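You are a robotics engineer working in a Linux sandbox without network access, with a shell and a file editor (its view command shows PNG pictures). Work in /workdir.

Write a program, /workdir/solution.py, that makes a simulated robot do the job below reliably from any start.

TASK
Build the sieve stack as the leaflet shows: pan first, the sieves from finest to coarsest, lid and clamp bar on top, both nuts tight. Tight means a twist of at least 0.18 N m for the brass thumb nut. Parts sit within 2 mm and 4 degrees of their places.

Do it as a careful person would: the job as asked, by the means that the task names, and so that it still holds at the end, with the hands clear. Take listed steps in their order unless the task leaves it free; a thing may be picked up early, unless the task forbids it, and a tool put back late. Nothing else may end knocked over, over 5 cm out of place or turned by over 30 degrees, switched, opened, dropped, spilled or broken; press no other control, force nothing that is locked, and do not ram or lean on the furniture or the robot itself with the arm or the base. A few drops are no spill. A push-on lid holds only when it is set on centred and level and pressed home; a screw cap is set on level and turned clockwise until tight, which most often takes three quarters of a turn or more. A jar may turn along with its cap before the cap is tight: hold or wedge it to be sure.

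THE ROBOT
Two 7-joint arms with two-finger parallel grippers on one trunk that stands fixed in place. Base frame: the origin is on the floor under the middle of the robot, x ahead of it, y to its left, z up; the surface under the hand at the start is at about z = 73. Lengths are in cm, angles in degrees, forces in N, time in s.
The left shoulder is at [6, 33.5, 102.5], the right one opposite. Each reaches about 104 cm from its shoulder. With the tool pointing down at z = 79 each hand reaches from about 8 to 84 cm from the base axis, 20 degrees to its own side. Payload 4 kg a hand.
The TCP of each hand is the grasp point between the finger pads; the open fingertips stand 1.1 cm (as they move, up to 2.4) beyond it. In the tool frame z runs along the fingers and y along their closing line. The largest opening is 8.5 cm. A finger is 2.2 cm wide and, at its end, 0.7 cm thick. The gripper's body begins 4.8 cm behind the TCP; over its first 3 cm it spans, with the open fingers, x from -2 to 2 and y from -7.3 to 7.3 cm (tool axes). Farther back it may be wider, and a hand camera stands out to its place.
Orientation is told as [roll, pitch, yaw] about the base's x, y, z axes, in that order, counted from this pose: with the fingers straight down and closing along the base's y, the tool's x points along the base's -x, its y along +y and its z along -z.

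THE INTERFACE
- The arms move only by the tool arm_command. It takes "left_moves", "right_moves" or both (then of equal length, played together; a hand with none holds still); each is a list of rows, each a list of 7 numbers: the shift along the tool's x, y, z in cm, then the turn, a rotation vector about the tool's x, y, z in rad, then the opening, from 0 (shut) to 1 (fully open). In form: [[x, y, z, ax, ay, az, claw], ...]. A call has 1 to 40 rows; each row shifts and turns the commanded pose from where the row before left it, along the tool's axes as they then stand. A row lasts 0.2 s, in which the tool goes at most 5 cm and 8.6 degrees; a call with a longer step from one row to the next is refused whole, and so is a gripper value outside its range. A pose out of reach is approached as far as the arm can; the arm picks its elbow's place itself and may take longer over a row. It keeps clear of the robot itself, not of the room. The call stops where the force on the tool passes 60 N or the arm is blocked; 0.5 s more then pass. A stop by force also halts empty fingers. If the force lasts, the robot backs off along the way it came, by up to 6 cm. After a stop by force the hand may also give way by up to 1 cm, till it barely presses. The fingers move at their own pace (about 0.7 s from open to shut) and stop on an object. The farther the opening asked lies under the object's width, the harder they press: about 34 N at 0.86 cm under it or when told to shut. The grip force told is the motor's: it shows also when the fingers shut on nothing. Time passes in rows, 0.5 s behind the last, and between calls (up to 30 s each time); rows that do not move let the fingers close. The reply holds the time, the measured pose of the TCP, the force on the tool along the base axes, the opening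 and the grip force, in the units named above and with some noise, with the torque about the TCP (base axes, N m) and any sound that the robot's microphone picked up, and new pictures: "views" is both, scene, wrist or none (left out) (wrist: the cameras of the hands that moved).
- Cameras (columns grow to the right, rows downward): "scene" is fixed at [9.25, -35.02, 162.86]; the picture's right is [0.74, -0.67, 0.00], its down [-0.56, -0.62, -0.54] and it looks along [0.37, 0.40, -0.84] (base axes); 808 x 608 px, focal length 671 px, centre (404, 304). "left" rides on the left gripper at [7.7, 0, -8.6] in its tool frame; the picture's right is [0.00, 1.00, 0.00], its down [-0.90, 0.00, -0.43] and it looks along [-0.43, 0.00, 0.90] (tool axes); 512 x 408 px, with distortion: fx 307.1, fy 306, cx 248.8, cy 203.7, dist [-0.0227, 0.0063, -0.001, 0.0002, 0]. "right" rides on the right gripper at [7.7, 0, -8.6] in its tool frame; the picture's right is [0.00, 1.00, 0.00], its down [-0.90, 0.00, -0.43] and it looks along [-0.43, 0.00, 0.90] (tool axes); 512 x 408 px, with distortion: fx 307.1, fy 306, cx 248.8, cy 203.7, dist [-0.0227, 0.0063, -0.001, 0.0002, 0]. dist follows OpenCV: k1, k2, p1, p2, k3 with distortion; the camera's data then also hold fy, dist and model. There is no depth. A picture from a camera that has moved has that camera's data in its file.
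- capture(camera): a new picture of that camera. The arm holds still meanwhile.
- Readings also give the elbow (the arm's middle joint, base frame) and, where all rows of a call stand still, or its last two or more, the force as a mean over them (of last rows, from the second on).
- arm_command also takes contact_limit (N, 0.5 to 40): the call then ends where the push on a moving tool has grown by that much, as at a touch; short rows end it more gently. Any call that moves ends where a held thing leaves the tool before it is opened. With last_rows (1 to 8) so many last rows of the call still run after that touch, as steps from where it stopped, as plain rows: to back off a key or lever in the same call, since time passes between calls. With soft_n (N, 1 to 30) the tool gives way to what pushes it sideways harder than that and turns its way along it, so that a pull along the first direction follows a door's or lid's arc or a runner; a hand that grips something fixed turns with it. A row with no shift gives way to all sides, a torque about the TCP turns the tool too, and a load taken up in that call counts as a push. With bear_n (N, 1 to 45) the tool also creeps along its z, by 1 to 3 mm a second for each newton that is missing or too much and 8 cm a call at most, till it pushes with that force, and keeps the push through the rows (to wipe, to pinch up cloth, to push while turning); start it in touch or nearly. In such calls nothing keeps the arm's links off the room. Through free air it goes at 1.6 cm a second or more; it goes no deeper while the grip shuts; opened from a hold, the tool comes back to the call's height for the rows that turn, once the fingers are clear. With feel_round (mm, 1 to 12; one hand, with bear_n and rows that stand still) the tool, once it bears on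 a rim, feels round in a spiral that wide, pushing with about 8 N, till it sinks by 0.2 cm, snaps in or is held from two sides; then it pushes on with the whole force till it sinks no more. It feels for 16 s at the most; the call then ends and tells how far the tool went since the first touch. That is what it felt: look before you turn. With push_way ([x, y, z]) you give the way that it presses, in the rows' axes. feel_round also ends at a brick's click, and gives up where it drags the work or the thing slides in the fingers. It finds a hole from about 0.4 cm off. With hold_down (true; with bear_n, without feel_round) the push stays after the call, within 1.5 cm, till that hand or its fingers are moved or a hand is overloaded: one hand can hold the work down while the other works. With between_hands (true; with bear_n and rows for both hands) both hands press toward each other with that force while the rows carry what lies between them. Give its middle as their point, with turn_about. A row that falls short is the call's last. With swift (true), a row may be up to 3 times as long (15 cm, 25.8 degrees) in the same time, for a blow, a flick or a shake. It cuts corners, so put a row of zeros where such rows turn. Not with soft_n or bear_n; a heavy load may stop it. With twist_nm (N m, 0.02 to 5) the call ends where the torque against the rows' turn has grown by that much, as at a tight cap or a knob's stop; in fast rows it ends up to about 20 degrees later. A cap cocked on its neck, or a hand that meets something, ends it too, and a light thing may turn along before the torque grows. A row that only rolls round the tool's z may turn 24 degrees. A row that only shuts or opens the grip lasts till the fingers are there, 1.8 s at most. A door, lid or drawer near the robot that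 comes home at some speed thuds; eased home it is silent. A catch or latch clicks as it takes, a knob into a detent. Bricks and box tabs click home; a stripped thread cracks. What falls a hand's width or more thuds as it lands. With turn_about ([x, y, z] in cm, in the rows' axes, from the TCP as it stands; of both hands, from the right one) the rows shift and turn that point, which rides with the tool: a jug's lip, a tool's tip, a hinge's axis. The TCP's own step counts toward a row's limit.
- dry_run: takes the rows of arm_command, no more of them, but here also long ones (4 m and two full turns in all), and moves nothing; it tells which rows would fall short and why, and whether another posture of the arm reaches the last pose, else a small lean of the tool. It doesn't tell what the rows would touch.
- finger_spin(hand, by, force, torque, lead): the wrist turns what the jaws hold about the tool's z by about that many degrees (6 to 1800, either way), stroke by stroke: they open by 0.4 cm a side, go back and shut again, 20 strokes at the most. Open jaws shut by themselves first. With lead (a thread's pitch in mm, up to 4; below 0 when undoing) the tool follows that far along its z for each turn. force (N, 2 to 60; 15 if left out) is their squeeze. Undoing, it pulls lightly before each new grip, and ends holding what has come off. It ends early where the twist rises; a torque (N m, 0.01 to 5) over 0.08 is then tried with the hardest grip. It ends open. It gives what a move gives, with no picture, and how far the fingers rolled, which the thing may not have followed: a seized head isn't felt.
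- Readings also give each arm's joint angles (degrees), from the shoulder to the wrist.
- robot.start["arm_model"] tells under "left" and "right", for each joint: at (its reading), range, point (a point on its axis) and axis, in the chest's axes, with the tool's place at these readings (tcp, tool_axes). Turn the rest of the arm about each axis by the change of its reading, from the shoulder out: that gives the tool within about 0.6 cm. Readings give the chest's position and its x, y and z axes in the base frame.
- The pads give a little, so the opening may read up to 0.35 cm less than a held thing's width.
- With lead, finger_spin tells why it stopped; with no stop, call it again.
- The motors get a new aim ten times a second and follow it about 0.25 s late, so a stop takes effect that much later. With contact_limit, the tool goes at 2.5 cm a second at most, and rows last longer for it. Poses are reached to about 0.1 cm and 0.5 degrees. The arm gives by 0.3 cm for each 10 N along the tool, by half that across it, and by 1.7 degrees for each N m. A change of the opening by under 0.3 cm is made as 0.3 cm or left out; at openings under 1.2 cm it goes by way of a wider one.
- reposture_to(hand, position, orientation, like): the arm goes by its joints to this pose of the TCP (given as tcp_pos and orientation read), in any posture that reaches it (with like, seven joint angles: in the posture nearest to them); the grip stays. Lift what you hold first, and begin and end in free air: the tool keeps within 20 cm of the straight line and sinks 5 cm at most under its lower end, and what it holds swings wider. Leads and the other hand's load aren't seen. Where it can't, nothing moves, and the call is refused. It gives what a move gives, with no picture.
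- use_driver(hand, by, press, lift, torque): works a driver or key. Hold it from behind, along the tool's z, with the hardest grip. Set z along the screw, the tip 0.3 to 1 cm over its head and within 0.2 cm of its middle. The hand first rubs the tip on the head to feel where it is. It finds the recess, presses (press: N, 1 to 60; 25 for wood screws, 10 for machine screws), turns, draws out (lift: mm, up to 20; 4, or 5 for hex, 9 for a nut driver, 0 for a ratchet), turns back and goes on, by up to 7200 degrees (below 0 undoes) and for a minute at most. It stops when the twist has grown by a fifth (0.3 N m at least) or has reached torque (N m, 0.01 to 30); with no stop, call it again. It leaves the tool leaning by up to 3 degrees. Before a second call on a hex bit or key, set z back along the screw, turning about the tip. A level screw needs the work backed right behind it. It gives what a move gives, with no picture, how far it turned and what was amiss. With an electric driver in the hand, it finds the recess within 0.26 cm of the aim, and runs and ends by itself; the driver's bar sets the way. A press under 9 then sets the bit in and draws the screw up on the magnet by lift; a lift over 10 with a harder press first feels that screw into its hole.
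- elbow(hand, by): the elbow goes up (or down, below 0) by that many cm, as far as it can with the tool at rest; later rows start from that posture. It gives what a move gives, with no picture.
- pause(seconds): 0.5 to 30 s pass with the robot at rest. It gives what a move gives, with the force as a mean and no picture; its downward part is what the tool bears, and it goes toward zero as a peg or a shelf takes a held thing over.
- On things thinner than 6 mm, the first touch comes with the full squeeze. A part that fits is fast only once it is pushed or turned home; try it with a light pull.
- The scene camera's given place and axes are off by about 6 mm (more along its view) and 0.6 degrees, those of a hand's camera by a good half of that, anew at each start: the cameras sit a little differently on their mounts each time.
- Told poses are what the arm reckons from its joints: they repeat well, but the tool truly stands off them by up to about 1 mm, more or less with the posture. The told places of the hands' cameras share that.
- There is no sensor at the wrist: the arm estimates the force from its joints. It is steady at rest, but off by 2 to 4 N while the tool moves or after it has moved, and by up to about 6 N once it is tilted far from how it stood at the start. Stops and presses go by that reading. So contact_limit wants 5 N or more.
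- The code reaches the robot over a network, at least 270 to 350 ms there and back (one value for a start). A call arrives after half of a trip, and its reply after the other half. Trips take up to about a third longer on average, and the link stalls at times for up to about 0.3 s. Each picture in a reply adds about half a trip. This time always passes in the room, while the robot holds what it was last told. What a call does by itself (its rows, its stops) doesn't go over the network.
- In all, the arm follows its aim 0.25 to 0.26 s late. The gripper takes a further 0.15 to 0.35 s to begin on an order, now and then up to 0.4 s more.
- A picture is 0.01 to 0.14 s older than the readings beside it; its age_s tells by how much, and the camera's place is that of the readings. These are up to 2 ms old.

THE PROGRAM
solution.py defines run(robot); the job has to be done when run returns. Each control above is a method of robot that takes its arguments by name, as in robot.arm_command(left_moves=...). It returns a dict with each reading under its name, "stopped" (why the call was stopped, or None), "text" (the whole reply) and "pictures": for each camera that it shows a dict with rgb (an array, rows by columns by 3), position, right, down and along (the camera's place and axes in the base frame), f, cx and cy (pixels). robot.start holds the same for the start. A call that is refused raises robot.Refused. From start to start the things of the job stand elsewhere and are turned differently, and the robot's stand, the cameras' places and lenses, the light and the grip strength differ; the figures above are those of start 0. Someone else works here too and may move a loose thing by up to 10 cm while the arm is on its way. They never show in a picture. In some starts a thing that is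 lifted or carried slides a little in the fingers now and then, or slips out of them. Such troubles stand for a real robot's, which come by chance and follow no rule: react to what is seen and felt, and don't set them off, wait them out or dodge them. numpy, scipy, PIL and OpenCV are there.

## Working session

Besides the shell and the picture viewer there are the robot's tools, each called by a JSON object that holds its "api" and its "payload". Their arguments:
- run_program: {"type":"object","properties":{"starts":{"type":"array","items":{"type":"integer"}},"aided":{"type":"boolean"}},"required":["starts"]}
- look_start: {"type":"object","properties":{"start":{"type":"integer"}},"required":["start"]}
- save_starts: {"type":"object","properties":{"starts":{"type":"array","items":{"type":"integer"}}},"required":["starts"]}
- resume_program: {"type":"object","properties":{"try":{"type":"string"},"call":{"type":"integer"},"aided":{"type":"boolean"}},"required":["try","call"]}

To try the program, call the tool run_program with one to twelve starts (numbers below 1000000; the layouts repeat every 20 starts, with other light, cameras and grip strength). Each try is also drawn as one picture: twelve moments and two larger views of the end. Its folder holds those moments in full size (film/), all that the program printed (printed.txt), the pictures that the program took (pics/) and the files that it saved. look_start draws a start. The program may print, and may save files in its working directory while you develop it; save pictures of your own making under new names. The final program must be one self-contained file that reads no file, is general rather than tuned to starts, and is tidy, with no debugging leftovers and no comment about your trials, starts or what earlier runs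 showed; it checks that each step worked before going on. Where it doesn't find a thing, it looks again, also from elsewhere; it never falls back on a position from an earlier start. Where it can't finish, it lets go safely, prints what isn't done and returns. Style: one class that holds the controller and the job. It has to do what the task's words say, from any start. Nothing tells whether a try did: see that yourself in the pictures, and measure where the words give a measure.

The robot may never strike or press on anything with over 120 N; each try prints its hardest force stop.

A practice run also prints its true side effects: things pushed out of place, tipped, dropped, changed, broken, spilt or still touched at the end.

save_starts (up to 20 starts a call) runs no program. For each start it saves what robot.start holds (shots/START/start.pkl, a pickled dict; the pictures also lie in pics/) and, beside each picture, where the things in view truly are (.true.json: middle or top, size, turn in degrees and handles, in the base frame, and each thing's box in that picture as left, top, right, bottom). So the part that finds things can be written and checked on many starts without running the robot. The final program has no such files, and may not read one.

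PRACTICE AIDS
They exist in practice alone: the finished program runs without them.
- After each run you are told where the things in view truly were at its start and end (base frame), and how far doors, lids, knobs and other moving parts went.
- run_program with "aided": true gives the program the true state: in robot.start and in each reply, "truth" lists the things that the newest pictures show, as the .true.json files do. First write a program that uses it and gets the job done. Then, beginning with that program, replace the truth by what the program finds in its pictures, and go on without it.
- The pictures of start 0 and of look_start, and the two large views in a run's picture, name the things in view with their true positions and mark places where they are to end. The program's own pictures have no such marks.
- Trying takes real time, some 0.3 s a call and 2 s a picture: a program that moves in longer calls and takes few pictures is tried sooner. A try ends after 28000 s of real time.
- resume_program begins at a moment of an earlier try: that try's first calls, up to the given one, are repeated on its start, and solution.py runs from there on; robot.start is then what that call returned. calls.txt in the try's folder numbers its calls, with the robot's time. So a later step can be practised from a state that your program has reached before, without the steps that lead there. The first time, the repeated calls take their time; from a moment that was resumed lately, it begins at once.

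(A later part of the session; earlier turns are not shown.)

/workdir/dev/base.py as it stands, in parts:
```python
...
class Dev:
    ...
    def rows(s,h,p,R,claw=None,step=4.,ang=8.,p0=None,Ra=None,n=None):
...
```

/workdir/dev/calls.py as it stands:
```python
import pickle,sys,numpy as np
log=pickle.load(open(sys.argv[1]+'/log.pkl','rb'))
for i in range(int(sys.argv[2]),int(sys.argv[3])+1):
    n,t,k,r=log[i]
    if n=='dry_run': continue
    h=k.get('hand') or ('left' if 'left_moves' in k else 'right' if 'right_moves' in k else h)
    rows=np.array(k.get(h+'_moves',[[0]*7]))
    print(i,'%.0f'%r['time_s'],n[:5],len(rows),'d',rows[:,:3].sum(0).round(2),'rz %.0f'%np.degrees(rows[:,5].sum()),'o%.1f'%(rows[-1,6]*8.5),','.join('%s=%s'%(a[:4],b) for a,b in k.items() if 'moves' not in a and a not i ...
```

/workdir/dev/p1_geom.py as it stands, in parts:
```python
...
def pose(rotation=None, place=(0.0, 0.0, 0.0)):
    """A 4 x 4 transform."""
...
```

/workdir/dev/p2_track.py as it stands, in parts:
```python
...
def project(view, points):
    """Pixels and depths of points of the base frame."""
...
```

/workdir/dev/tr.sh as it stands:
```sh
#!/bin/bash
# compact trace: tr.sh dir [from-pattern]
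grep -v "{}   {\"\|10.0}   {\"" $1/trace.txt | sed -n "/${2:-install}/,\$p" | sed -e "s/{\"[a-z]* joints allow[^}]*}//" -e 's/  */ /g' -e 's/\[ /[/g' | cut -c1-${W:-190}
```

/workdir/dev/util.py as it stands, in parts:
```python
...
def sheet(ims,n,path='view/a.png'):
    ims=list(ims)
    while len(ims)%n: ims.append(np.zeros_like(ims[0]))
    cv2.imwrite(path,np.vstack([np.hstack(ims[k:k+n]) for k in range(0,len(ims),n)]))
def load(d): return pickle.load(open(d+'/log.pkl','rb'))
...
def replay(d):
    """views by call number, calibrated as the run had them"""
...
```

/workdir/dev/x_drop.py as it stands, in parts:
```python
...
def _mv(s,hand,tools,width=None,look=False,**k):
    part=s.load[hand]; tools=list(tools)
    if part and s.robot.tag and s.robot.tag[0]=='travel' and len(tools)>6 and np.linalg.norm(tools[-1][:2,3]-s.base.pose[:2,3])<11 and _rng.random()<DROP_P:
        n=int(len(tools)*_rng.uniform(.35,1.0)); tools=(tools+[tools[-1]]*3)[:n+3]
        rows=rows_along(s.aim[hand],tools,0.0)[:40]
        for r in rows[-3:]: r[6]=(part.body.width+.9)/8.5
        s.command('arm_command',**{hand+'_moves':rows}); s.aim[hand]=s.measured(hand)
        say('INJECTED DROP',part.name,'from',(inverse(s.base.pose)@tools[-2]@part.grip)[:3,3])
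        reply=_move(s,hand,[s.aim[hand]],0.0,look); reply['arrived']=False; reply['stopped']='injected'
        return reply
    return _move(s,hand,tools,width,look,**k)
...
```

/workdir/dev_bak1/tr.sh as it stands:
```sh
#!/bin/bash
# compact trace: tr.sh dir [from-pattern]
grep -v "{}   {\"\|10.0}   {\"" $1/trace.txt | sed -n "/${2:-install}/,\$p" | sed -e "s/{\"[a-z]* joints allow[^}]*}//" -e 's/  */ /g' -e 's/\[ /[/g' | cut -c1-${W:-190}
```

```bash
cd /workdir; for d in runs/014_start*; do s=${d##*start}; grep -A12 "INJECTED\|left the tool" $d/trace.txt | grep "INJECTED\|left the tool\|SCENE" | sed -e 's/  */ /g' -e 's/array//g' -e 's/\[ /[/g' -e 's/> arm_command.*STOP//' -e 's/F \[.* p / p /' -e 's/INJECTED DROP/INJ/' -e "s/^/$s: /" | cut -c1-120; done | awk '/SCENE/{ $1="";$2="";$3="";$4=""; printf " ->%s", $0; next} {printf "\n%s", $0}'; echo; grep -h "start_thread" runs/014_start*/trace.txt | awk '{printf "%s:%s ", $4,$6}'; echo; for d in runs/014_start*; do grep -h "twist_borne\|screw_down" $d/trace.txt | awk '/screw/{printf "| "; next}{printf "%s ", $4}'; done; echo; grep -h "end wall" runs/014_start*/trace.txt | awk '{printf "%s/%s ",$2,$5}'
```

```text
1:  93 188 INJ fine sieve from [6.2 -0. 9.1] ->    fine sieve [(([9.92, 0.12, 2.3 ]), 11)]
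10:  62 115  row 4 (right) held thing left the tool; the commanded pose i  p [48.21, -19.63, 82.15] yaw 104.3 q7 -83.1 ->    pan [(([1.01, -19.3 , 1.7 ]), 0)]
10:  77 144 INJ pan from [6.2 0.01 3.7 ] ->    pan [(([10.01, -0.4 , 1.7 ]), 0)]
10:  93 173 INJ pan from [-0. -0. 3.7] ->    pan [(([-0.09, 0.1 , 3.2 ]), 0)]
10:  129 231  row 4 (left) held thing left the tool; the commanded pose is  p [59.19, 2.99, 80.64] yaw 122.3 q7 42.8 ->    clamp bar [(([15.51, 4.3 , 0.5 ]), 8)]
10:  237 504 INJ right nut from [-0. -6.4 21.3] ->    right nut [(([0.06, 6.53, 19.7 ]), 0), (([2.06, -7.77, 3.2 ]), 180)] ->    right nut [(([0.06, 6.53, 19.7 ]), 0), (([2.06, -7.77, 3.2 ]), 180)]
11:  105 224 INJ medium sieve from [0. 0. 22.] ->    medium sieve [(([0.54, 0.2 , 11.7 ]), 27)]
11:  139 289 INJ clamp bar from [0. 0. 22.] ->    clamp bar [(([3.14, 0.7 , 14.3 ]), 0)]
13:  126 252 INJ coarse sieve from [-0.01 4.17 22. ] ->    coarse sieve [(([-12.09, 14.84, 1.1 ]), 11)]
14:  200 405  row 10 (left) held thing left the tool; the commanded pose i {'heard': 'thud'}  p [58.53, 32.95, 98.11] ya ->    left nut [(([0.02, 18.84, 1. ]), 0), (([-4.18, -27.66, 1. ]), 0)]
14:  309 667 INJ right nut from [0. -18.9 17.1] ->    right nut [(([0.06, 6.31, 19.7 ]), 0), (([-0.24, -19.29, 1. ]), 0)]
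14:  327 699  row 4 (right) held thing left the tool; the commanded pose i  p [58.18, -5.09, 80.84] yaw -74.5 q7 75.5 ->    right nut [(([0.06, 6.31, 19.7 ]), 0), (([-0.24, -19.29, 1. ]), 0)]
2:  78 144 INJ finest sieve from [7.86 10.95 22. ] ->    finest sieve [(([3.07, 12.71, 1.7 ]), 0)]
3:  102 202 INJ finest sieve from [0. -0. 6.4] ->    finest sieve [(([-6.77, 0.27, 3.8 ]), 54)]
5:  114 212 INJ medium sieve from [9.3 -0.02 4.5 ] ->    medium sieve [(([9.51, 4.64, 2.4 ]), 12)]
5:  160 309 INJ lid from [0. -0. 17.2] ->    lid [(([0.33, -0.04, 16.5 ]), 17)] ->    lid [(([0.33, -0.04, 16.5 ]), 17)]
5:  369 740  row 6 (right) held thing left the tool; the commanded pose i {'heard': 'thud'}  p [43.54, -21.1, 98.62] yaw ->    clamp bar [(([4.82, -25.04, 0.6 ]), 0)]
5:  384 765  row 7 (right) held thing left the tool; the commanded pose i  p [38.47, -14.04, 86.72] yaw -90.3 q7 115.3 ->    clamp bar [(([-0.48, -17.64, 0.6 ]), 0)]
5:  441 884  row 13 (right) held thing left the tool; the commanded pose  p [38.49, 4.02, 95.49] yaw -89.9 q7 77.1 ->    clamp bar [(([0.01, -0.07, 18.4 ]), 10)] ->    clamp bar [(([0.01, -0.07, 18.4 ]), 10)]
6:  114 225 INJ medium sieve from [-7.85 4.34 10.89] ->    medium sieve [(([-9.72, -1.24, -72.3 ]), 0)]
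6:  150 284 INJ clamp bar from [3.1 -0.01 21.3 ] ->    clamp bar [(([12.98, -2.14, 0.6 ]), 0)]
7:  96 191 INJ fine sieve from [9.28 -18.01 6. ] ->    fine sieve [(([11.58, -18.1 , 2.2 ]), 9)]
7:  116 228 INJ fine sieve from [-0. 0. 13.4]
7:  123 241  row 12 (right) held thing left the tool; the commanded pose  p [46.09, 6.04, 84.27] yaw 150.1 q7 -88.8 ->    fine sieve [(([0.48, 0.07, 9.2 ]), 62)]
9:  60 112 INJ pan from [-8.5 0.02 3.7 ] ->    pan [(([-8.65, 0.26, 2.3 ]), 32)]
9:  143 295 INJ coarse sieve from [0.04 8.33 22. ] ->    coarse sieve [(([-2.34, 13.15, 1.7 ]), 0)]
9:  309 679 INJ right nut from [0.01 -19.9 21.3 ] ->    right nut [(([-0.1 , 6.24, 19.7 ]), 0), (([-0.1 , -24.46, 1. ]), 0)]
True:0.08 True:0.09 True:0.07 True:0.10 True:0.10 True:0.06 True:0.11 True:0.09 True:0.08 True:0.11 True:0.04 True:0.29 True:0.06 True:0.09 True:0.09 True:0.09 True:0.07 True:0.08 True:0.10 
| -0.01 0.08 0.29 | 0.24 0.48 | -0.02 0.12 0.11 0.28 | -0.03 0.13 0.31 | 0.00 0.04 0.15 0.32 | 0.47 | 0.19 0.31 | 0.18 0.23 0.26 0.23 0.37 | 0.21 0.29 | 0.30 | 0.01 0.03 -0.01 0.13 0.20 0.32 | 0.38 | 0.19 0.26 0.32 | 0.00 0.14 0.25 0.29 | 0.01 0.10 -0.03 0.11 0.02 0.37 | 0.22 0.21 0.03 -0.03 0.32 | 0.17 0.09 0.17 0.17 0.15 0.06 0.14 0.18 0.11 0.22 0.12 0.10 0.00 | 0.17 0.01 0.21 0.20 0.00 0.06 0.14 0.13 0.14 0.18 0.17 0.23 0.15 0.13 0.19 0.21 0.18 0.28 | 0.26 0.33 | 0.29 
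732/1786 597/1263 337/620 698/1759 732/1770 901/1988 717/1724 675/1398 1000/2068 737/1543 1158/2350 886/1962 
```

```bash
cd /workdir && W=140 dev/tr.sh runs/014_start7 "install right nut" | grep "twist" | sed -e 's/> arm_command {.twist_nm.: 0.3}//' -e 's/torque grew.*commanded//' -e 's/.right.//' | awk '{printf "%s%s", $0, (NR%2?" | ":"\n")}' | cut -c1-200 | sed -n '4,16p'; n=$(grep "twist_borne" runs/014_start7/trace.txt | sed -n 12p | awk '{print $1}'); python3 dev/calls.py runs/014_start7 $((n-6)) $((n+12)) | sed -e 's/  */ /g' -e 's/\[ /[/g' -e 's/arm_c//' | cut -c1-190
```

```text
 326 756  F [0.4, -1.8, 1.8] Tz 0.02 w 2.96 p [48.47, 2.62, 95.86] yaw 53.4 q7 -131.2 |  330 772  STOP row 22  torque grew by the amount asked; the commande F [1.6, 1.4, 1.3] Tz 0.11 w 2.96 
 333 782 twist_borne 0.17 |  336 788  F [-1.2, 1.7, 3.4] Tz 0.31 w 3.03 p [48.42, 2.62, 95.36] yaw -177.4 q7 -56.2
 339 805 twist_borne 0.09 |  342 812  STOP row 4   F [1.4, 0.0, 3.4] Tz -0.17 w 3.03
 345 818 twist_borne 0.17 |  348 822  STOP row 7   F [1.6, -1.0, 1.6] Tz 0.16 w 2.96
 351 828 twist_borne 0.17 |  354 832  STOP row 8   F [0.7, -0.2, 3.5] Tz 0.12 w 2.96
 357 840 twist_borne 0.15 |  360 843  STOP row 4   F [1.1, 0.1, 4.4] Tz -0.13 w 3.03
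 363 849 twist_borne 0.06 |  366 853  STOP row 31  torque grew by the amount asked; the commande F [0.8, -0.1, 1.6] Tz 0.05 w 2.96
 369 867 twist_borne 0.14 |  372 872  STOP row 6   F [1.6, -0.3, 1.1] Tz 0.14 w 2.96
 375 879 twist_borne 0.18 |  378 882  STOP row 8   F [1.3, -0.9, 1.3] Tz 0.24 w 2.96
 381 890 twist_borne 0.11 |  384 894  STOP row 8   F [1.4, -0.1, 2.4] Tz -0.02 w 2.9
 387 901 twist_borne 0.22 |  390 905  STOP row 3   F [1.8, 1.8, 2.1] Tz -0.17 w 3.0 
 393 911 twist_borne 0.12 |  396 914  STOP row 4   F [1.5, -0.1, 0.5] Tz 0.06 w 3.03
 399 920 twist_borne 0.10 |  402 923  F [2.5, 0.6, 1.4] Tz 0.33 w 3.03 p [48.43, 2.63, 95.47] yaw -159.4 q7 -47.8
363 849  1 d [0. 0. 0.] rz 0 o5.0 | [48.47, 2.63, 95.73] [-0.1, -0.1, 17.6] [1.0, 0.6, 2.9] 0.03 w 4.96 g 0.1 q 118.9 
364 851  3 d [0.03 -0.02 -0.13] rz -16 o5.0 | [48.52, 2.64, 95.81] [0.0, -0.1, 33.5] [1.5, -0.7, 1.6] 0.06 w 4.96 g 0.1 q 133.5 
365 853  1 d [0. 0. 0.] rz 0 o0.0 | [48.5, 2.67, 95.83] [0.0, -0.1, 33.5] [0.4, -0.3, 1.7] 0.07 w 3.03 g 20.7 q 133.5 
366 862  40 d [0. -0. 0.35] rz 195 o0.0 twis=0.3 | [48.44, 2.56, 95.39] [0.0, -0.2, -112.9] [0.8, -0.1, 1.6] 0.05 w 2.96 g 20.7 q -3.8 row 31 (right hand): the torque grew by the amoun
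367 864  3 d [0. 0. 0.] rz 4 o0.0 | [48.42, 2.53, 95.37] [0.0, -0.3, -116.0] [1.6, 0.0, 2.5] 0.33 w 3.0 g 20.8 q -6.6 
368 865 pause 1 d [0 0 0] rz 0 o0.0 seco=0.5 | [48.42, 2.53, 95.37] [0.0, -0.3, -116.1] [1.0, 0.0, 2.6] 0.26 w 3.0 g 20.5 q -6.7 
369 867  1 d [0. 0. 0.] rz 0 o5.0 | [48.43, 2.53, 95.38] [0.0, -0.3, -116.6] [1.1, 1.1, 3.0] 0.12 w 5.03 g 0.1 q -7.2 
370 870  9 d [-0.03 0.03 -0.46] rz -142 o5.0 | [48.43, 2.58, 95.83] [0.1, 0.1, 25.6] [2.5, -1.1, 2.3] -0.03 w 5.03 g 0.1 q 125.4 
371 872  1 d [0. 0. 0.] rz 0 o0.0 | [48.43, 2.61, 95.86] [0.1, 0.0, 25.5] [1.3, 1.9, 2.9] 0.0 w 3.03 g 20.5 q 125.3 
372 875  40 d [-0. -0. 0.35] rz 195 o0.0 twis=0.3 | [48.51, 2.63, 95.69] [0.0, -0.2, 8.2] [1.6, -0.3, 1.1] 0.14 w 2.96 g 20.8 q 109.1 row 6 (right hand): the torque grew by the amount
373 876  3 d [0. 0. 0.] rz 4 o0.0 | [48.44, 2.64, 95.67] [-0.1, -0.2, 4.7] [0.4, -0.1, 0.9] 0.3 w 3.0 g 20.6 q 105.6 
374 878 pause 1 d [0 0 0] rz 0 o0.0 seco=0.5 | [48.44, 2.65, 95.67] [-0.1, -0.2, 4.5] [-0.5, -0.5, 1.0] 0.18 w 3.0 g 20.5 q 105.4 
375 879  1 d [0. 0. 0.] rz 0 o5.0 | [48.45, 2.64, 95.67] [-0.1, -0.2, 4.4] [0.1, 0.1, 0.8] 0.0 w 5.03 g 0.1 q 105.4 
376 881  4 d [0.06 0.01 -0.16] rz -30 o5.0 | [48.35, 2.63, 95.84] [-0.1, 0.3, 34.1] [2.1, 0.6, 2.3] 0.13 w 5.03 g 0.0 q 133.3 
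377 882  1 d [0. 0. 0.] rz 0 o0.0 | [48.39, 2.6, 95.88] [-0.2, 0.2, 34.0] [3.0, 0.3, 2.8] 0.13 w 3.0 g 20.9 q 133.2 
378 885  40 d [-0. 0. 0.35] rz 195 o0.0 twis=0.3 | [48.32, 2.59, 95.63] [-0.1, 0.0, 7.7] [1.3, -0.9, 1.3] 0.24 w 2.96 g 20.8 q 107.9 row 8 (right hand): the torque grew by the amount
379 887  3 d [0. 0. 0.] rz 4 o0.0 | [48.33, 2.6, 95.62] [-0.1, 0.0, 3.9] [-0.2, -1.0, 1.3] 0.43 w 3.0 g 20.7 q 104.4 
380 888 pause 1 d [0 0 0] rz 0 o0.0 seco=0.5 | [48.33, 2.6, 95.62] [-0.1, 0.0, 3.7] [0.2, -1.0, 2.3] 0.28 w 3.0 g 20.7 q 104.2 
381 890  1 d [0. 0. 0.] rz 0 o5.0 | [48.33, 2.6, 95.63] [-0.1, 0.0, 3.7] [-0.5, -1.1, 1.4] 0.17 w 5.03 g 0.1 q 104.2 
```

```bash
cd /workdir && cat > dev/t16.py <<'E'
import pickle,sys,glob,numpy as np
for d in sys.argv[1:]:
    log=pickle.load(open(d+'/log.pkl','rb')); out=[]; tot=0; last=None
    for i,(n,t,k,r) in enumerate(log):
        if n=='arm_command' and 'twist_nm' in k:
            h='left' if 'left_moves' in k else 'right'; rows=np.array(k[h+'_moves']); a=np.degrees(rows[:,5].sum())
            if t[1]!=last: out.append('\n  g%.0f'%r[h+'_grip_force']); tot=200; last=t[1]
            if r['stopped']: a=(log[i-1][3][h+'_orientation'][2]-r[h+'_orientation'][2])%360
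            tot+=a
            if log[i+1][1][0]=='twist_borne':
                j=i+2 if log[i+2][0]!='pause' else i+3
                out.append('%.0f%s:%.2f'%(tot,'s' if r['stopped'] else '',log[i+1][3][h+'_wrist_torque'][2]-log[j][3][h+'_wrist_torque'][2]))
    print(d[-7:],' '.join(out))
E
python3 dev/t16.py runs/014_start* | cut -c1-330
```

```text
_start1 
  g44 1520s:0.04 2176s:0.33 2194s:0.53 
  g44 2174s:0.48 2190s:0.61
start10 
  g41 1148s:0.00 2153:0.14 2168s:0.27 2176s:0.43
start11 
start12 
  g41 1833s:-0.02 2165s:0.15 2172s:0.45 
  g41 1164s:0.02 1753s:0.04 2173s:0.48 2179s:0.53
start13 
  g33 2188s:0.50 
  g33 2181s:0.53 2200s:0.48
start14 
  g31 2180s:0.42 2181s:0.35 2196s:0.40 2215s:0.43 2234s:0.45 
  g30 2168s:0.26 2171s:0.40
_start2 
  g39 2183s:0.60 
  g39 916s:0.03 1281s:0.02 1426s:-0.01 2161:0.26 2163s:0.46 2173s:0.55
_start3 
  g44 2176s:0.54 
  g44 2168s:0.43 2177s:0.44 2178s:0.41
_start5 
_start6 
  g32 2166s:0.24 2180s:0.27 2184s:0.39 2192s:0.43 
  g33 623s:0.02 935s:0.11 1923s:-0.01 2206s:0.36 2210s:0.13 2236s:0.52
_start7 
  g20 2191s:0.23 2213s:0.31 2408:0.28 2603:-0.04 2627s:0.36 
  g21 2188s:0.33 2383:0.21 2392s:0.19 2414s:0.32 2437s:0.29 2449s:0.10 2595s:0.21 2613s:0.30 2639s:0.26 2666s:0.31 2667s:0.23 2677s:0.17 2872:0.08 2886s:0.34 2888s:0.07 2915s:0.30 2940s:0.30 3135:0.03 3152s:0.21 3212s:0.25 3213s:0.25 3214s:0.28 3217s:0.25 3221s:0.22 3223s:0.28 3256s:0.25 3258s:0.23 3262s:0.25 3263s:0.24 3264s:0.
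_start9 
  g33 2188s:0.46 2197s:0.52 
  g33 2170s:0.45
```

```bash
cd /workdir
cat > dev/t17.py <<'E'
from util import *
CASES=[(10,93),(10,237),(11,105),(11,139),(3,102),(5,160),(5,441),(7,123)]
ims=[]
for s,c in CASES:
    log,V,base=replay(f'runs/014_start{s}'); ks=[i for i in V if i>c and V[i].tag and V[i].tag[0]=='travel'][:2]
    for k in ks[:1]:
        v=V[k]; t=[x for x in v.truth if 'base' in x['name']]
        px=project(v,base.pose[:3,3]+[0,0,9 if c>104 and s!=10 else 3])[0]
        ims.append(cv2.resize(cv2.getRectSubPix(np.clip(v.image[...,::-1],0,255).astype(np.uint8),(340,340),(float(np.clip(px[0],170,342)),float(np.clip(px[1],170,238)))),(340,340)))
sheet(ims,4)
E
python3 dev/t17.py
```

```text
(no output)
```

View /workdir/view/a.png

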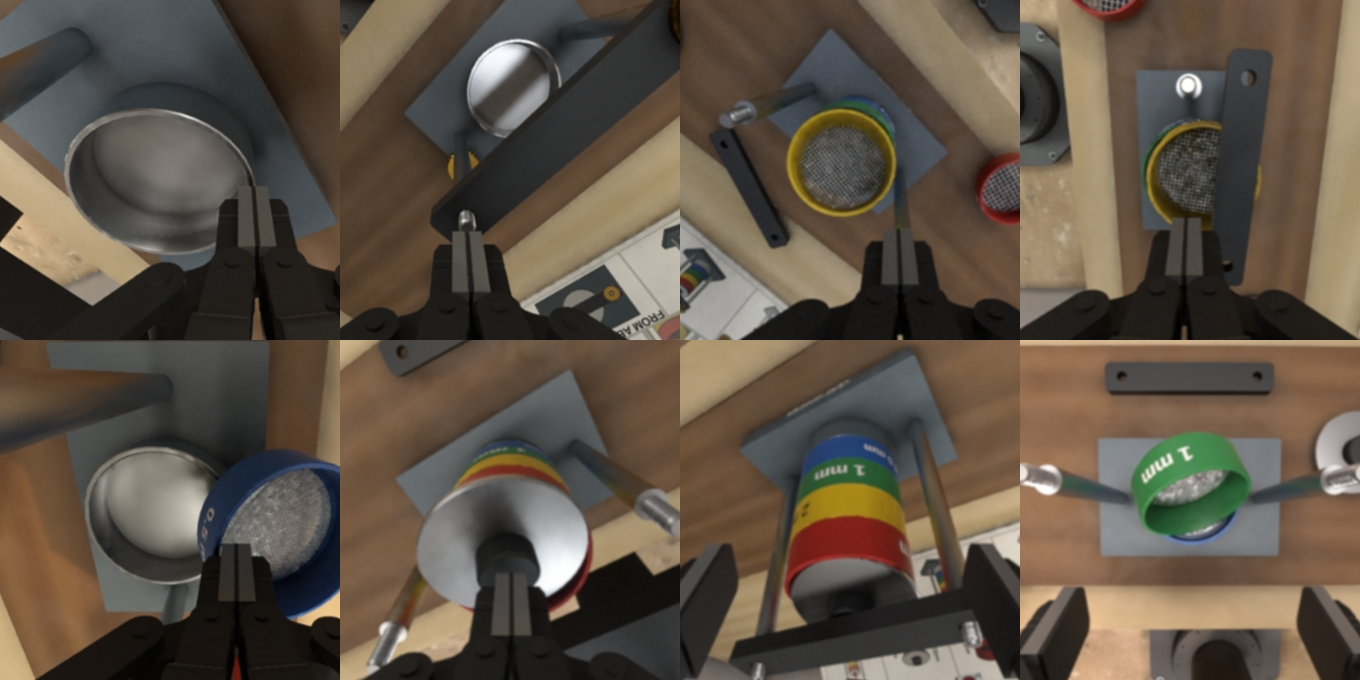

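```bash
cd /workdir; wc -l dev/p*.py; cat dev/build.sh
```

```text
   24 dev/p0_head.py
  197 dev/p1_geom.py
  150 dev/p2_track.py
  241 dev/p3_parts.py
  177 dev/p4_plan.py
   92 dev/p5_grasp.py
  165 dev/p6_arm.py
  440 dev/p7_job.py
    2 dev/p9_run.py
 1488 total
#!/bin/bash
# usage: build.sh [extra files]
cd /workdir; : > solution.py
for f in dev/p[0-9]_*.py; do cat $f >> solution.py; case $f in *p6_*|*p7_*) echo >> solution.py;; *p9_*) ;; *) printf '\n\n' >> solution.py;; esac; done
for f in "$@"; do cat $f >> solution.py; done
python3 -m py_compile solution.py
```

```bash
cd /workdir; cat dev/p0*.py dev/p1*.py dev/p2*.py
```

```text
import functools
import itertools
import math
from types import SimpleNamespace

import cv2
import numpy as np
from scipy.spatial import cKDTree
from scipy.spatial.transform import Rotation

UP = np.array([0.0, 0.0, 1.0])
CAMERA_MOUNT = np.array([[0.0, -0.90259, -0.43050, 7.7],
                         [1.0, 0.0, 0.0, 0.0],
                         [0.0, -0.43050, 0.90259, -8.6],
                         [0.0, 0.0, 0.0, 1.0]])
FREE = np.array([2.0, 2.0, 2.0, 30.0, 30.0, 30.0])
LEVEL = np.array([2.0, 2.0, 2.0, 1e12, 1e12, 30.0])
RESTING = np.array([2.0, 2.0, 1e12, 1e12, 1e12, 30.0])
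HELD = np.array([60.0, 1e4, 150.0, 1e6, 4000.0, 1e6])
SLID = np.array([5.0, 1e4, 5.0, 1e6, 30.0, 1e6])
COARSE, FINE = (9, 7, 5, 3.5), (5, 3.5, 2.5, 2, 1.5, 1.5)
TABLE_Z = 73.0


# ---------------------------------------------------------------- poses

def pose(rotation=None, place=(0.0, 0.0, 0.0)):
    """A 4 x 4 transform."""
    result = np.eye(4)
    if rotation is not None:
        result[:3, :3] = rotation
    result[:3, 3] = place
    return result


def shift(x=0.0, y=0.0, z=0.0):
    return pose(None, (x, y, z))


def turn(axis, degrees):
    """A turn about "x", "y", "z" or a unit vector."""
    vector = np.eye(3)["xyz".index(axis)] if isinstance(axis, str) else np.asarray(axis, float)
    return pose(cv2.Rodrigues(vector * math.radians(degrees))[0])


def inverse(transform):
    rotation = transform[:3, :3].T
    return pose(rotation, -rotation @ transform[:3, 3])


def carry(transform, points):
    return np.asarray(points, float) @ transform[:3, :3].T + transform[:3, 3]


def unit(vectors):
    vectors = np.asarray(vectors, float)
    return vectors / np.maximum(np.linalg.norm(vectors, axis=-1, keepdims=True), 1e-9)


def rotation_vector(rotation):
    return Rotation.from_matrix(rotation[:3, :3]).as_rotvec()


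def angle_between(a, b):
    return math.degrees(math.acos(np.clip(unit(a) @ unit(b), -1.0, 1.0)))


def tilt(transform):
    return angle_between(transform[:3, 2], UP)


def align(source, target):
    """The shortest turn that takes one direction to another."""
    axis = np.cross(source, target)
    if np.linalg.norm(axis) < 1e-9:
        axis = np.cross(source, np.eye(3)[np.argmin(np.abs(source))])
    return turn(unit(axis), angle_between(source, target))


def nudge(transform, step):
    """The transform shifted by step[:3] and turned by step[3:] about its own origin."""
    return pose(cv2.Rodrigues(np.asarray(step[3:], float))[0] @ transform[:3, :3],
                transform[:3, 3] + step[:3])


# ---------------------------------------------------------------- shapes

def cylinder(radius, low, high, x=0.0, y=0.0, bore=0.0):
    """An upright cylinder, or with a bore a tube."""
    return SimpleNamespace(radius=radius, bore=bore, low=np.array([x - radius, y - radius, low]),
                           high=np.array([x + radius, y + radius, high]))


def box(xs, ys, zs):
    low, high = np.sort([xs, ys, zs]).T
    return SimpleNamespace(radius=0.0, bore=0.0, low=low, high=high)


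def circle(radius, z, x=0.0, y=0.0):
    """Points and tangents along a level circle."""
    angles = np.linspace(0, 2 * np.pi, int(np.clip(2 * np.pi * radius / 0.3, 16, 72)), endpoint=False)
    cos, sin, zero = np.cos(angles), np.sin(angles), np.zeros_like(angles)
    return np.c_[x + radius * cos, y + radius * sin, z + zero, -sin, cos, zero]


def line(start, end):
    """Points and tangents along a straight edge."""
    start, end = np.asarray(start, float), np.asarray(end, float)
    count = max(2, int(np.linalg.norm(end - start) / 0.35))
    parts = (np.arange(count)[:, None] + 0.5) / count
    return np.c_[start + parts * (end - start), np.tile(unit(end - start), (count, 1))]


def rims(*profile, y=0.0):
    """Circles round an upright axis, each given as (radius, height)."""
    return [circle(radius, z, 0.0, y) for radius, z in profile]


def box_edges(solid, low_too=True):
    corners = np.array(list(itertools.product(*zip(solid.low, solid.high))))
    return [line(a, b) for a, b in itertools.combinations(corners, 2)
            if np.count_nonzero(a != b) == 1 and (low_too or min(a[2], b[2]) > solid.low[2])]


def skin(solids, spacing=1.4):
    """Points spread over the surfaces of the solids."""
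    clouds = []
    for solid in solids:
        steps = [np.linspace(low, high, math.ceil((high - low) / spacing) + 1)
                 for low, high in zip(solid.low, solid.high)]
        if solid.radius:
            x, y = (solid.low[:2] + solid.high[:2]) / 2
            clouds += [circle(solid.radius, z, x, y)[::3, :3] for z in steps[2]]
        else:
            grid = np.array(list(itertools.product(*steps)))
            clouds.append(grid[((grid == solid.low) | (grid == solid.high)).any(1)])
    return np.vstack(clouds)


def shape(solids, edges=(np.zeros((0, 6)),), **traits):
    """A rigid body: its solids, the edges that pictures show of it, its bounds and whether it is round."""
    low, high = np.min([solid.low for solid in solids], axis=0), np.max([solid.high for solid in solids], axis=0)
    return SimpleNamespace(solids=solids, edges=np.vstack(edges), low=low, high=high,
                           round=all(solid.radius for solid in solids), **traits)


def outline(body, eye):
    """The body's edges, with the sides of its cylinders as seen from a point in its frame."""
    edges = [body.edges]
    for solid in body.solids:
        middle = (solid.low[:2] + solid.high[:2]) / 2
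        distance = np.linalg.norm(eye[:2] - middle)
        if solid.radius and distance > 1.2 * solid.radius and solid.high[2] - solid.low[2] > 1.0:
            toward, cos = (eye[:2] - middle) / distance, solid.radius / distance
            across = np.array([-toward[1], toward[0]]) * math.sqrt(1 - cos * cos)
            for side in (across, -across):
                x, y = middle + solid.radius * (cos * toward + side)
                edges.append(line((x, y, solid.low[2]), (x, y, solid.high[2])))
    return np.vstack(edges)


def hidden(solids, eye, points, margin):
    """Which points the solids, grown by the margin, hide from the eye."""
    rays = eye - points
    rays[np.abs(rays) < 1e-9] = 1e-9
    result = np.zeros(len(points), bool)
    for solid in solids:
        near, far = (solid.low - margin - points) / rays, (solid.high + margin - points) / rays
        enter, leave = np.minimum(near, far).max(1), np.maximum(near, far).min(1)
        if solid.radius:
            offset = points[:, :2] - (solid.low[:2] + solid.high[:2]) / 2
            square = (rays[:, :2] ** 2).sum(1)
            closest = -(offset * rays[:, :2]).sum(1) / square
            half = closest ** 2 - ((offset ** 2).sum(1) - (solid.radius + margin) ** 2) / square
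            root = np.where(half > 0, np.sqrt(np.abs(half)), -1.0)
            enter, leave = np.maximum(enter, closest - root), np.minimum(leave, closest + root)
        enter, leave = np.maximum(enter, 0.0), np.minimum(leave, 1.0)
        blocked = enter < leave
        if solid.bore:
            widest = np.maximum(*(((offset + end[:, None] * rays[:, :2]) ** 2).sum(1) for end in (enter, leave)))
            blocked &= widest > (solid.bore - margin) ** 2
        result |= blocked
    return result


def gap_to(solids, points):
    """Each point's distance from the nearest solid; below zero inside one."""
    result = np.full(points.shape[:-1], np.inf)
    for solid in solids:
        offset = points - (solid.low + solid.high) / 2
        beyond = np.abs(offset) - (solid.high - solid.low) / 2
        if solid.radius:
            radius = np.hypot(offset[..., 0], offset[..., 1])
            radial = np.maximum(radius - solid.radius, solid.bore - radius if solid.bore else -np.inf)
            beyond = np.stack([radial, beyond[..., 2]], -1)
        outside = np.sqrt((np.maximum(beyond, 0.0) ** 2).sum(-1))
        result = np.minimum(result, outside + np.minimum(beyond.max(-1), 0.0))
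    return result


def fingertip(width):
    """How far the fingertips stand beyond the TCP at an opening."""
    return math.sqrt(5.75 ** 2 - (width / 2 - 0.55) ** 2) - 3.3


def finger_solids(width):
    """The fingers and their links in the tool's frame."""
    tip, half = fingertip(width), width / 2
    solids = []
    for side in (1, -1):
        def span(inner, outer):
            return side * inner, side * outer
        solids += [box((-1.1, 1.1), span(half, half + 0.7), (tip - 3.75, tip)),
                   box((-0.9, 0.9), span(half + 0.6, half + 1.35), (tip - 3.75, tip - 0.5)),
                   box((-1.4, 1.4), span(half, half + 1.8), (tip - 4.3, tip - 3.7)),
                   box((-1.6, 1.6), span(half, half + 3.2), (tip - 5.2, tip - 4.3)),
                   box((-2.0, 2.0), span(0.3 + half / 2, 4.4 + 0.75 * half), (tip - 6.8, tip - 5.2)),
                   box((-2.0, 2.0), span(0.0, 6.4 + 0.28 * half), (-9.4, tip - 6.8))]
    return solids + [box((-2.0, 2.0), (-3.0, 3.0), (-10.0, -4.8))]


# ---------------------------------------------------------------- fitting shapes to pictures

def make_view(picture, hand=None, width=0.0):
    """A picture with its camera; told is the camera's pose as the robot gives it."""
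    axes = np.array([picture["right"], picture["down"], picture["along"]], float).T
    told = pose(Rotation.from_matrix(axes).as_matrix(), picture["position"])
    image = cv2.GaussianBlur(np.asarray(picture["rgb"], np.float32), (0, 0), 0.6)
    return SimpleNamespace(
        image=image, hand=hand, told=told, camera=told, fingers=finger_solids(width) if hand else [],
        tool=told @ inverse(CAMERA_MOUNT), dist=np.asarray(picture.get("dist", np.zeros(5)), float),
        focal=np.array([picture["f"], picture.get("fy", picture["f"])], float),
        centre=np.array([picture["cx"], picture["cy"]], float))


def project(view, points):
    """Pixels and depths of points of the base frame."""
    local = carry(inverse(view.camera), points)
    depth = np.maximum(local[..., 2], 1e-3)
    x, y = np.clip(local[..., 0] / depth, -3, 3), np.clip(local[..., 1] / depth, -3, 3)
    k1, k2, p1, p2, k3 = view.dist
    r = x * x + y * y
    gain = 1 + r * (k1 + r * (k2 + r * k3))
    bent = np.stack([x * gain + 2 * p1 * x * y + p2 * (r + 2 * x * x),
                     y * gain + 2 * p2 * x * y + p1 * (r + 2 * y * y)], -1)
    return bent * view.focal + view.centre, local[..., 2]


def in_sight(view, points, others=(), margin=0.25):
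    """Which points lie in the picture, hidden neither by the fingers nor by the other things."""
    pixels, depth = project(view, points)
    height, width = view.image.shape[:2]
    seen = (depth > 2) & (pixels > 3).all(1) & (pixels < (width - 4, height - 4)).all(1)
    for solids, place, grown in [(view.fingers, view.tool, margin)] + [(o.body.solids, o.pose, 0.1) for o in others]:
        back = inverse(place)
        seen[seen] = ~hidden(solids, carry(back, view.camera[:3, 3]), carry(back, points[seen]), grown)
    return seen


def sample(image, pixels):
    """Colours at an array of pixels of any shape."""
    flat = pixels.reshape(len(pixels), -1, 2).astype(np.float32)
    colours = cv2.remap(image, flat, None, cv2.INTER_LINEAR, borderMode=cv2.BORDER_REPLICATE)
    return colours.reshape(pixels.shape[:-1] + image.shape[2:])


def visible_edges(view, body, place, others):
    """The edges of the body that the view shows, in the body's frame."""
    eye = carry(inverse(place), view.camera[:3, 3])
    edges = outline(body, eye)
    edges = edges[~hidden(body.solids, eye, edges[:, :3], -0.02)]
    edges = edges[in_sight(view, carry(place, edges[:, :3]), others)]
    if len(edges) < 2:
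        return edges[:0]
    points, tangents = carry(place, edges[:, :3]), edges[:, 3:] @ place[:3, :3].T
    pixels = project(view, points)[0]
    along = project(view, points + 0.01 * tangents)[0] - pixels
    across = unit(along)[:, ::-1] * (1, -1)
    pairs = cKDTree(pixels).query_pairs(3.0, output_type="ndarray")
    apart = np.abs(((pixels[pairs[:, 0]] - pixels[pairs[:, 1]]) * across[pairs[:, 0]]).sum(1))
    separate = np.linalg.norm(points[pairs[:, 0]] - points[pairs[:, 1]], axis=1) > 0.6
    keep = np.linalg.norm(along, axis=1) > 0.002 * view.focal[0] / np.linalg.norm(points - view.camera[:3, 3], axis=1)
    keep[pairs[separate & (apart > 0.4) & (apart < 1.8)].ravel()] = False
    return edges[keep]


def match_edges(view, points, tangents, reach):
    """For each edge point: the offset in pixels to the picture's edge, that edge's strength from
    0 to 1, and how many pixels the point goes that way for each cm along the base's axes."""
    pixels, depth = project(view, points)
    along = unit(project(view, points + 0.01 * tangents)[0] - pixels)
    across = along[:, ::-1] * (1, -1)
    steps = np.arange(-math.ceil(2 * reach) - 2, math.ceil(2 * reach) + 3) / 2
    grid = (pixels[:, None, None] + steps[:, None, None] * across[:, None, None]
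            + np.array([-1.5, 0.0, 1.5])[:, None] * along[:, None, None])
    profile = sample(view.image, grid).mean(2)
    slope = np.linalg.norm(profile[:, 2:] - profile[:, :-2], axis=2)
    before, at, after = slope[:, :-2], slope[:, 1:-1], slope[:, 2:]
    contrast = at / (profile[:, 2:-2].mean(2) + 40.0)
    strength = np.where((at >= before) & (at > after), contrast ** 2 / (contrast ** 2 + 0.06 ** 2), 0.0)
    best = np.argmax(strength * contrast ** 0.3 * np.exp(-1.5 * (steps[2:-2] / reach) ** 2), axis=1)
    pick = np.arange(len(points)), best
    bend = np.minimum(before[pick] - 2 * at[pick] + after[pick], -1e-6)
    offset = steps[2:-2][best] + 0.25 * np.clip((before[pick] - after[pick]) / bend, -1, 1)
    slant = (across * (pixels - view.centre)).sum(1)
    gradient = np.c_[across * view.focal, -slant] / depth[:, None] @ view.camera[:3, :3].T
    return offset, strength[pick], gradient


def edge_equations(view, edges, place, reach):
    """Weighted rows that ask for the step of the pose which lays the edges on the picture's."""
    points = carry(place, edges[:, :3])
    offset, strength, gradient = match_edges(view, points, edges[:, 3:] @ place[:3, :3].T, reach)
    rows = np.c_[gradient, np.cross(points - place[:3, 3], gradient)]
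    return rows, offset, strength


def robust_solve(rows, offset, strength, scale, stiffness, pull=0.0):
    """Least squares that discounts offsets well over the scale; stiffness holds each unknown to pull."""
    step = np.zeros(rows.shape[1])
    for _ in range(3):
        weights = strength / (1 + ((offset - rows @ step) / scale) ** 2)
        step = np.linalg.solve(rows.T @ (rows * weights[:, None]) + np.diag(stiffness),
                               rows.T @ (weights * offset) + stiffness * pull)
    return step


def fit(body, place, views, others=(), reaches=FINE, stiffness=FREE, prior=None):
    """The pose near the given one at which the body's edges match the views, and the share that do.
    The stiffness holds the pose to the prior along the prior's axes; without one it damps along the base's."""
    axes = np.eye(6) if prior is None else np.kron(np.eye(2), prior[:3, :3])
    for index, reach in enumerate(reaches):
        if index % 2 == 0:
            shown = [(view, visible_edges(view, body, place, others)) for view in views]
            shown = [(view, edges) for view, edges in shown if len(edges) >= 8]
        if not shown:
            return place, 0.0
        parts = [edge_equations(view, edges, place, reach) for view, edges in shown]
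        rows, offset, strength = (np.concatenate(column) for column in zip(*parts))
        anchor = place if prior is None else prior
        pull = np.r_[anchor[:3, 3] - place[:3, 3], rotation_vector(anchor[:3, :3] @ place[:3, :3].T)]
        step = axes @ robust_solve(rows @ axes, offset, strength, 0.35 * reach, stiffness, pull @ axes)
        moved = nudge(place, step)
        place = pose((align(place[:3, 2], moved[:3, 2]) @ place)[:3, :3], moved[:3, 3]) if body.round else moved
    matched = strength * np.exp(-((offset - rows @ step) / 0.9) ** 2)
    return place, float(matched.sum() / (len(matched) + 10))


def fit_mount(base, views):
    """The error of a hand camera's mount and the base's pose, from views of the base."""
    error, place = np.eye(4), base.pose
    stiffness = np.r_[LEVEL, [4.0] * 3, [1e4] * 3]
    for reach in (9, 7, 5, 4, 3, 2.5, 2, 1.5, 1.5):
        parts = []
        for view in views:
            view.camera = view.told @ error
            edges = visible_edges(view, base.body, place, ())
            if len(edges) >= 8:
                rows, offset, strength = edge_equations(view, edges, place, reach)
                about_camera = rows[:, 3:] + np.cross(place[:3, 3] - view.camera[:3, 3], rows[:, :3])
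                axes = view.told[:3, :3]
                parts.append((np.c_[rows, -rows[:, :3] @ axes, -about_camera @ axes], offset, strength))
        if not parts:
            return np.eye(4), base.pose, 0.0
        rows, offset, strength = (np.concatenate(column) for column in zip(*parts))
        pull = np.r_[np.zeros(6), -error[:3, 3], -rotation_vector(error)]
        step = robust_solve(rows, offset, strength, 0.35 * reach, stiffness, pull)
        place, error = nudge(place, step[:6]), nudge(error, step[6:])
    return error, place, float(np.mean(strength * np.exp(-((offset - rows @ step) / 0.9) ** 2)))
```

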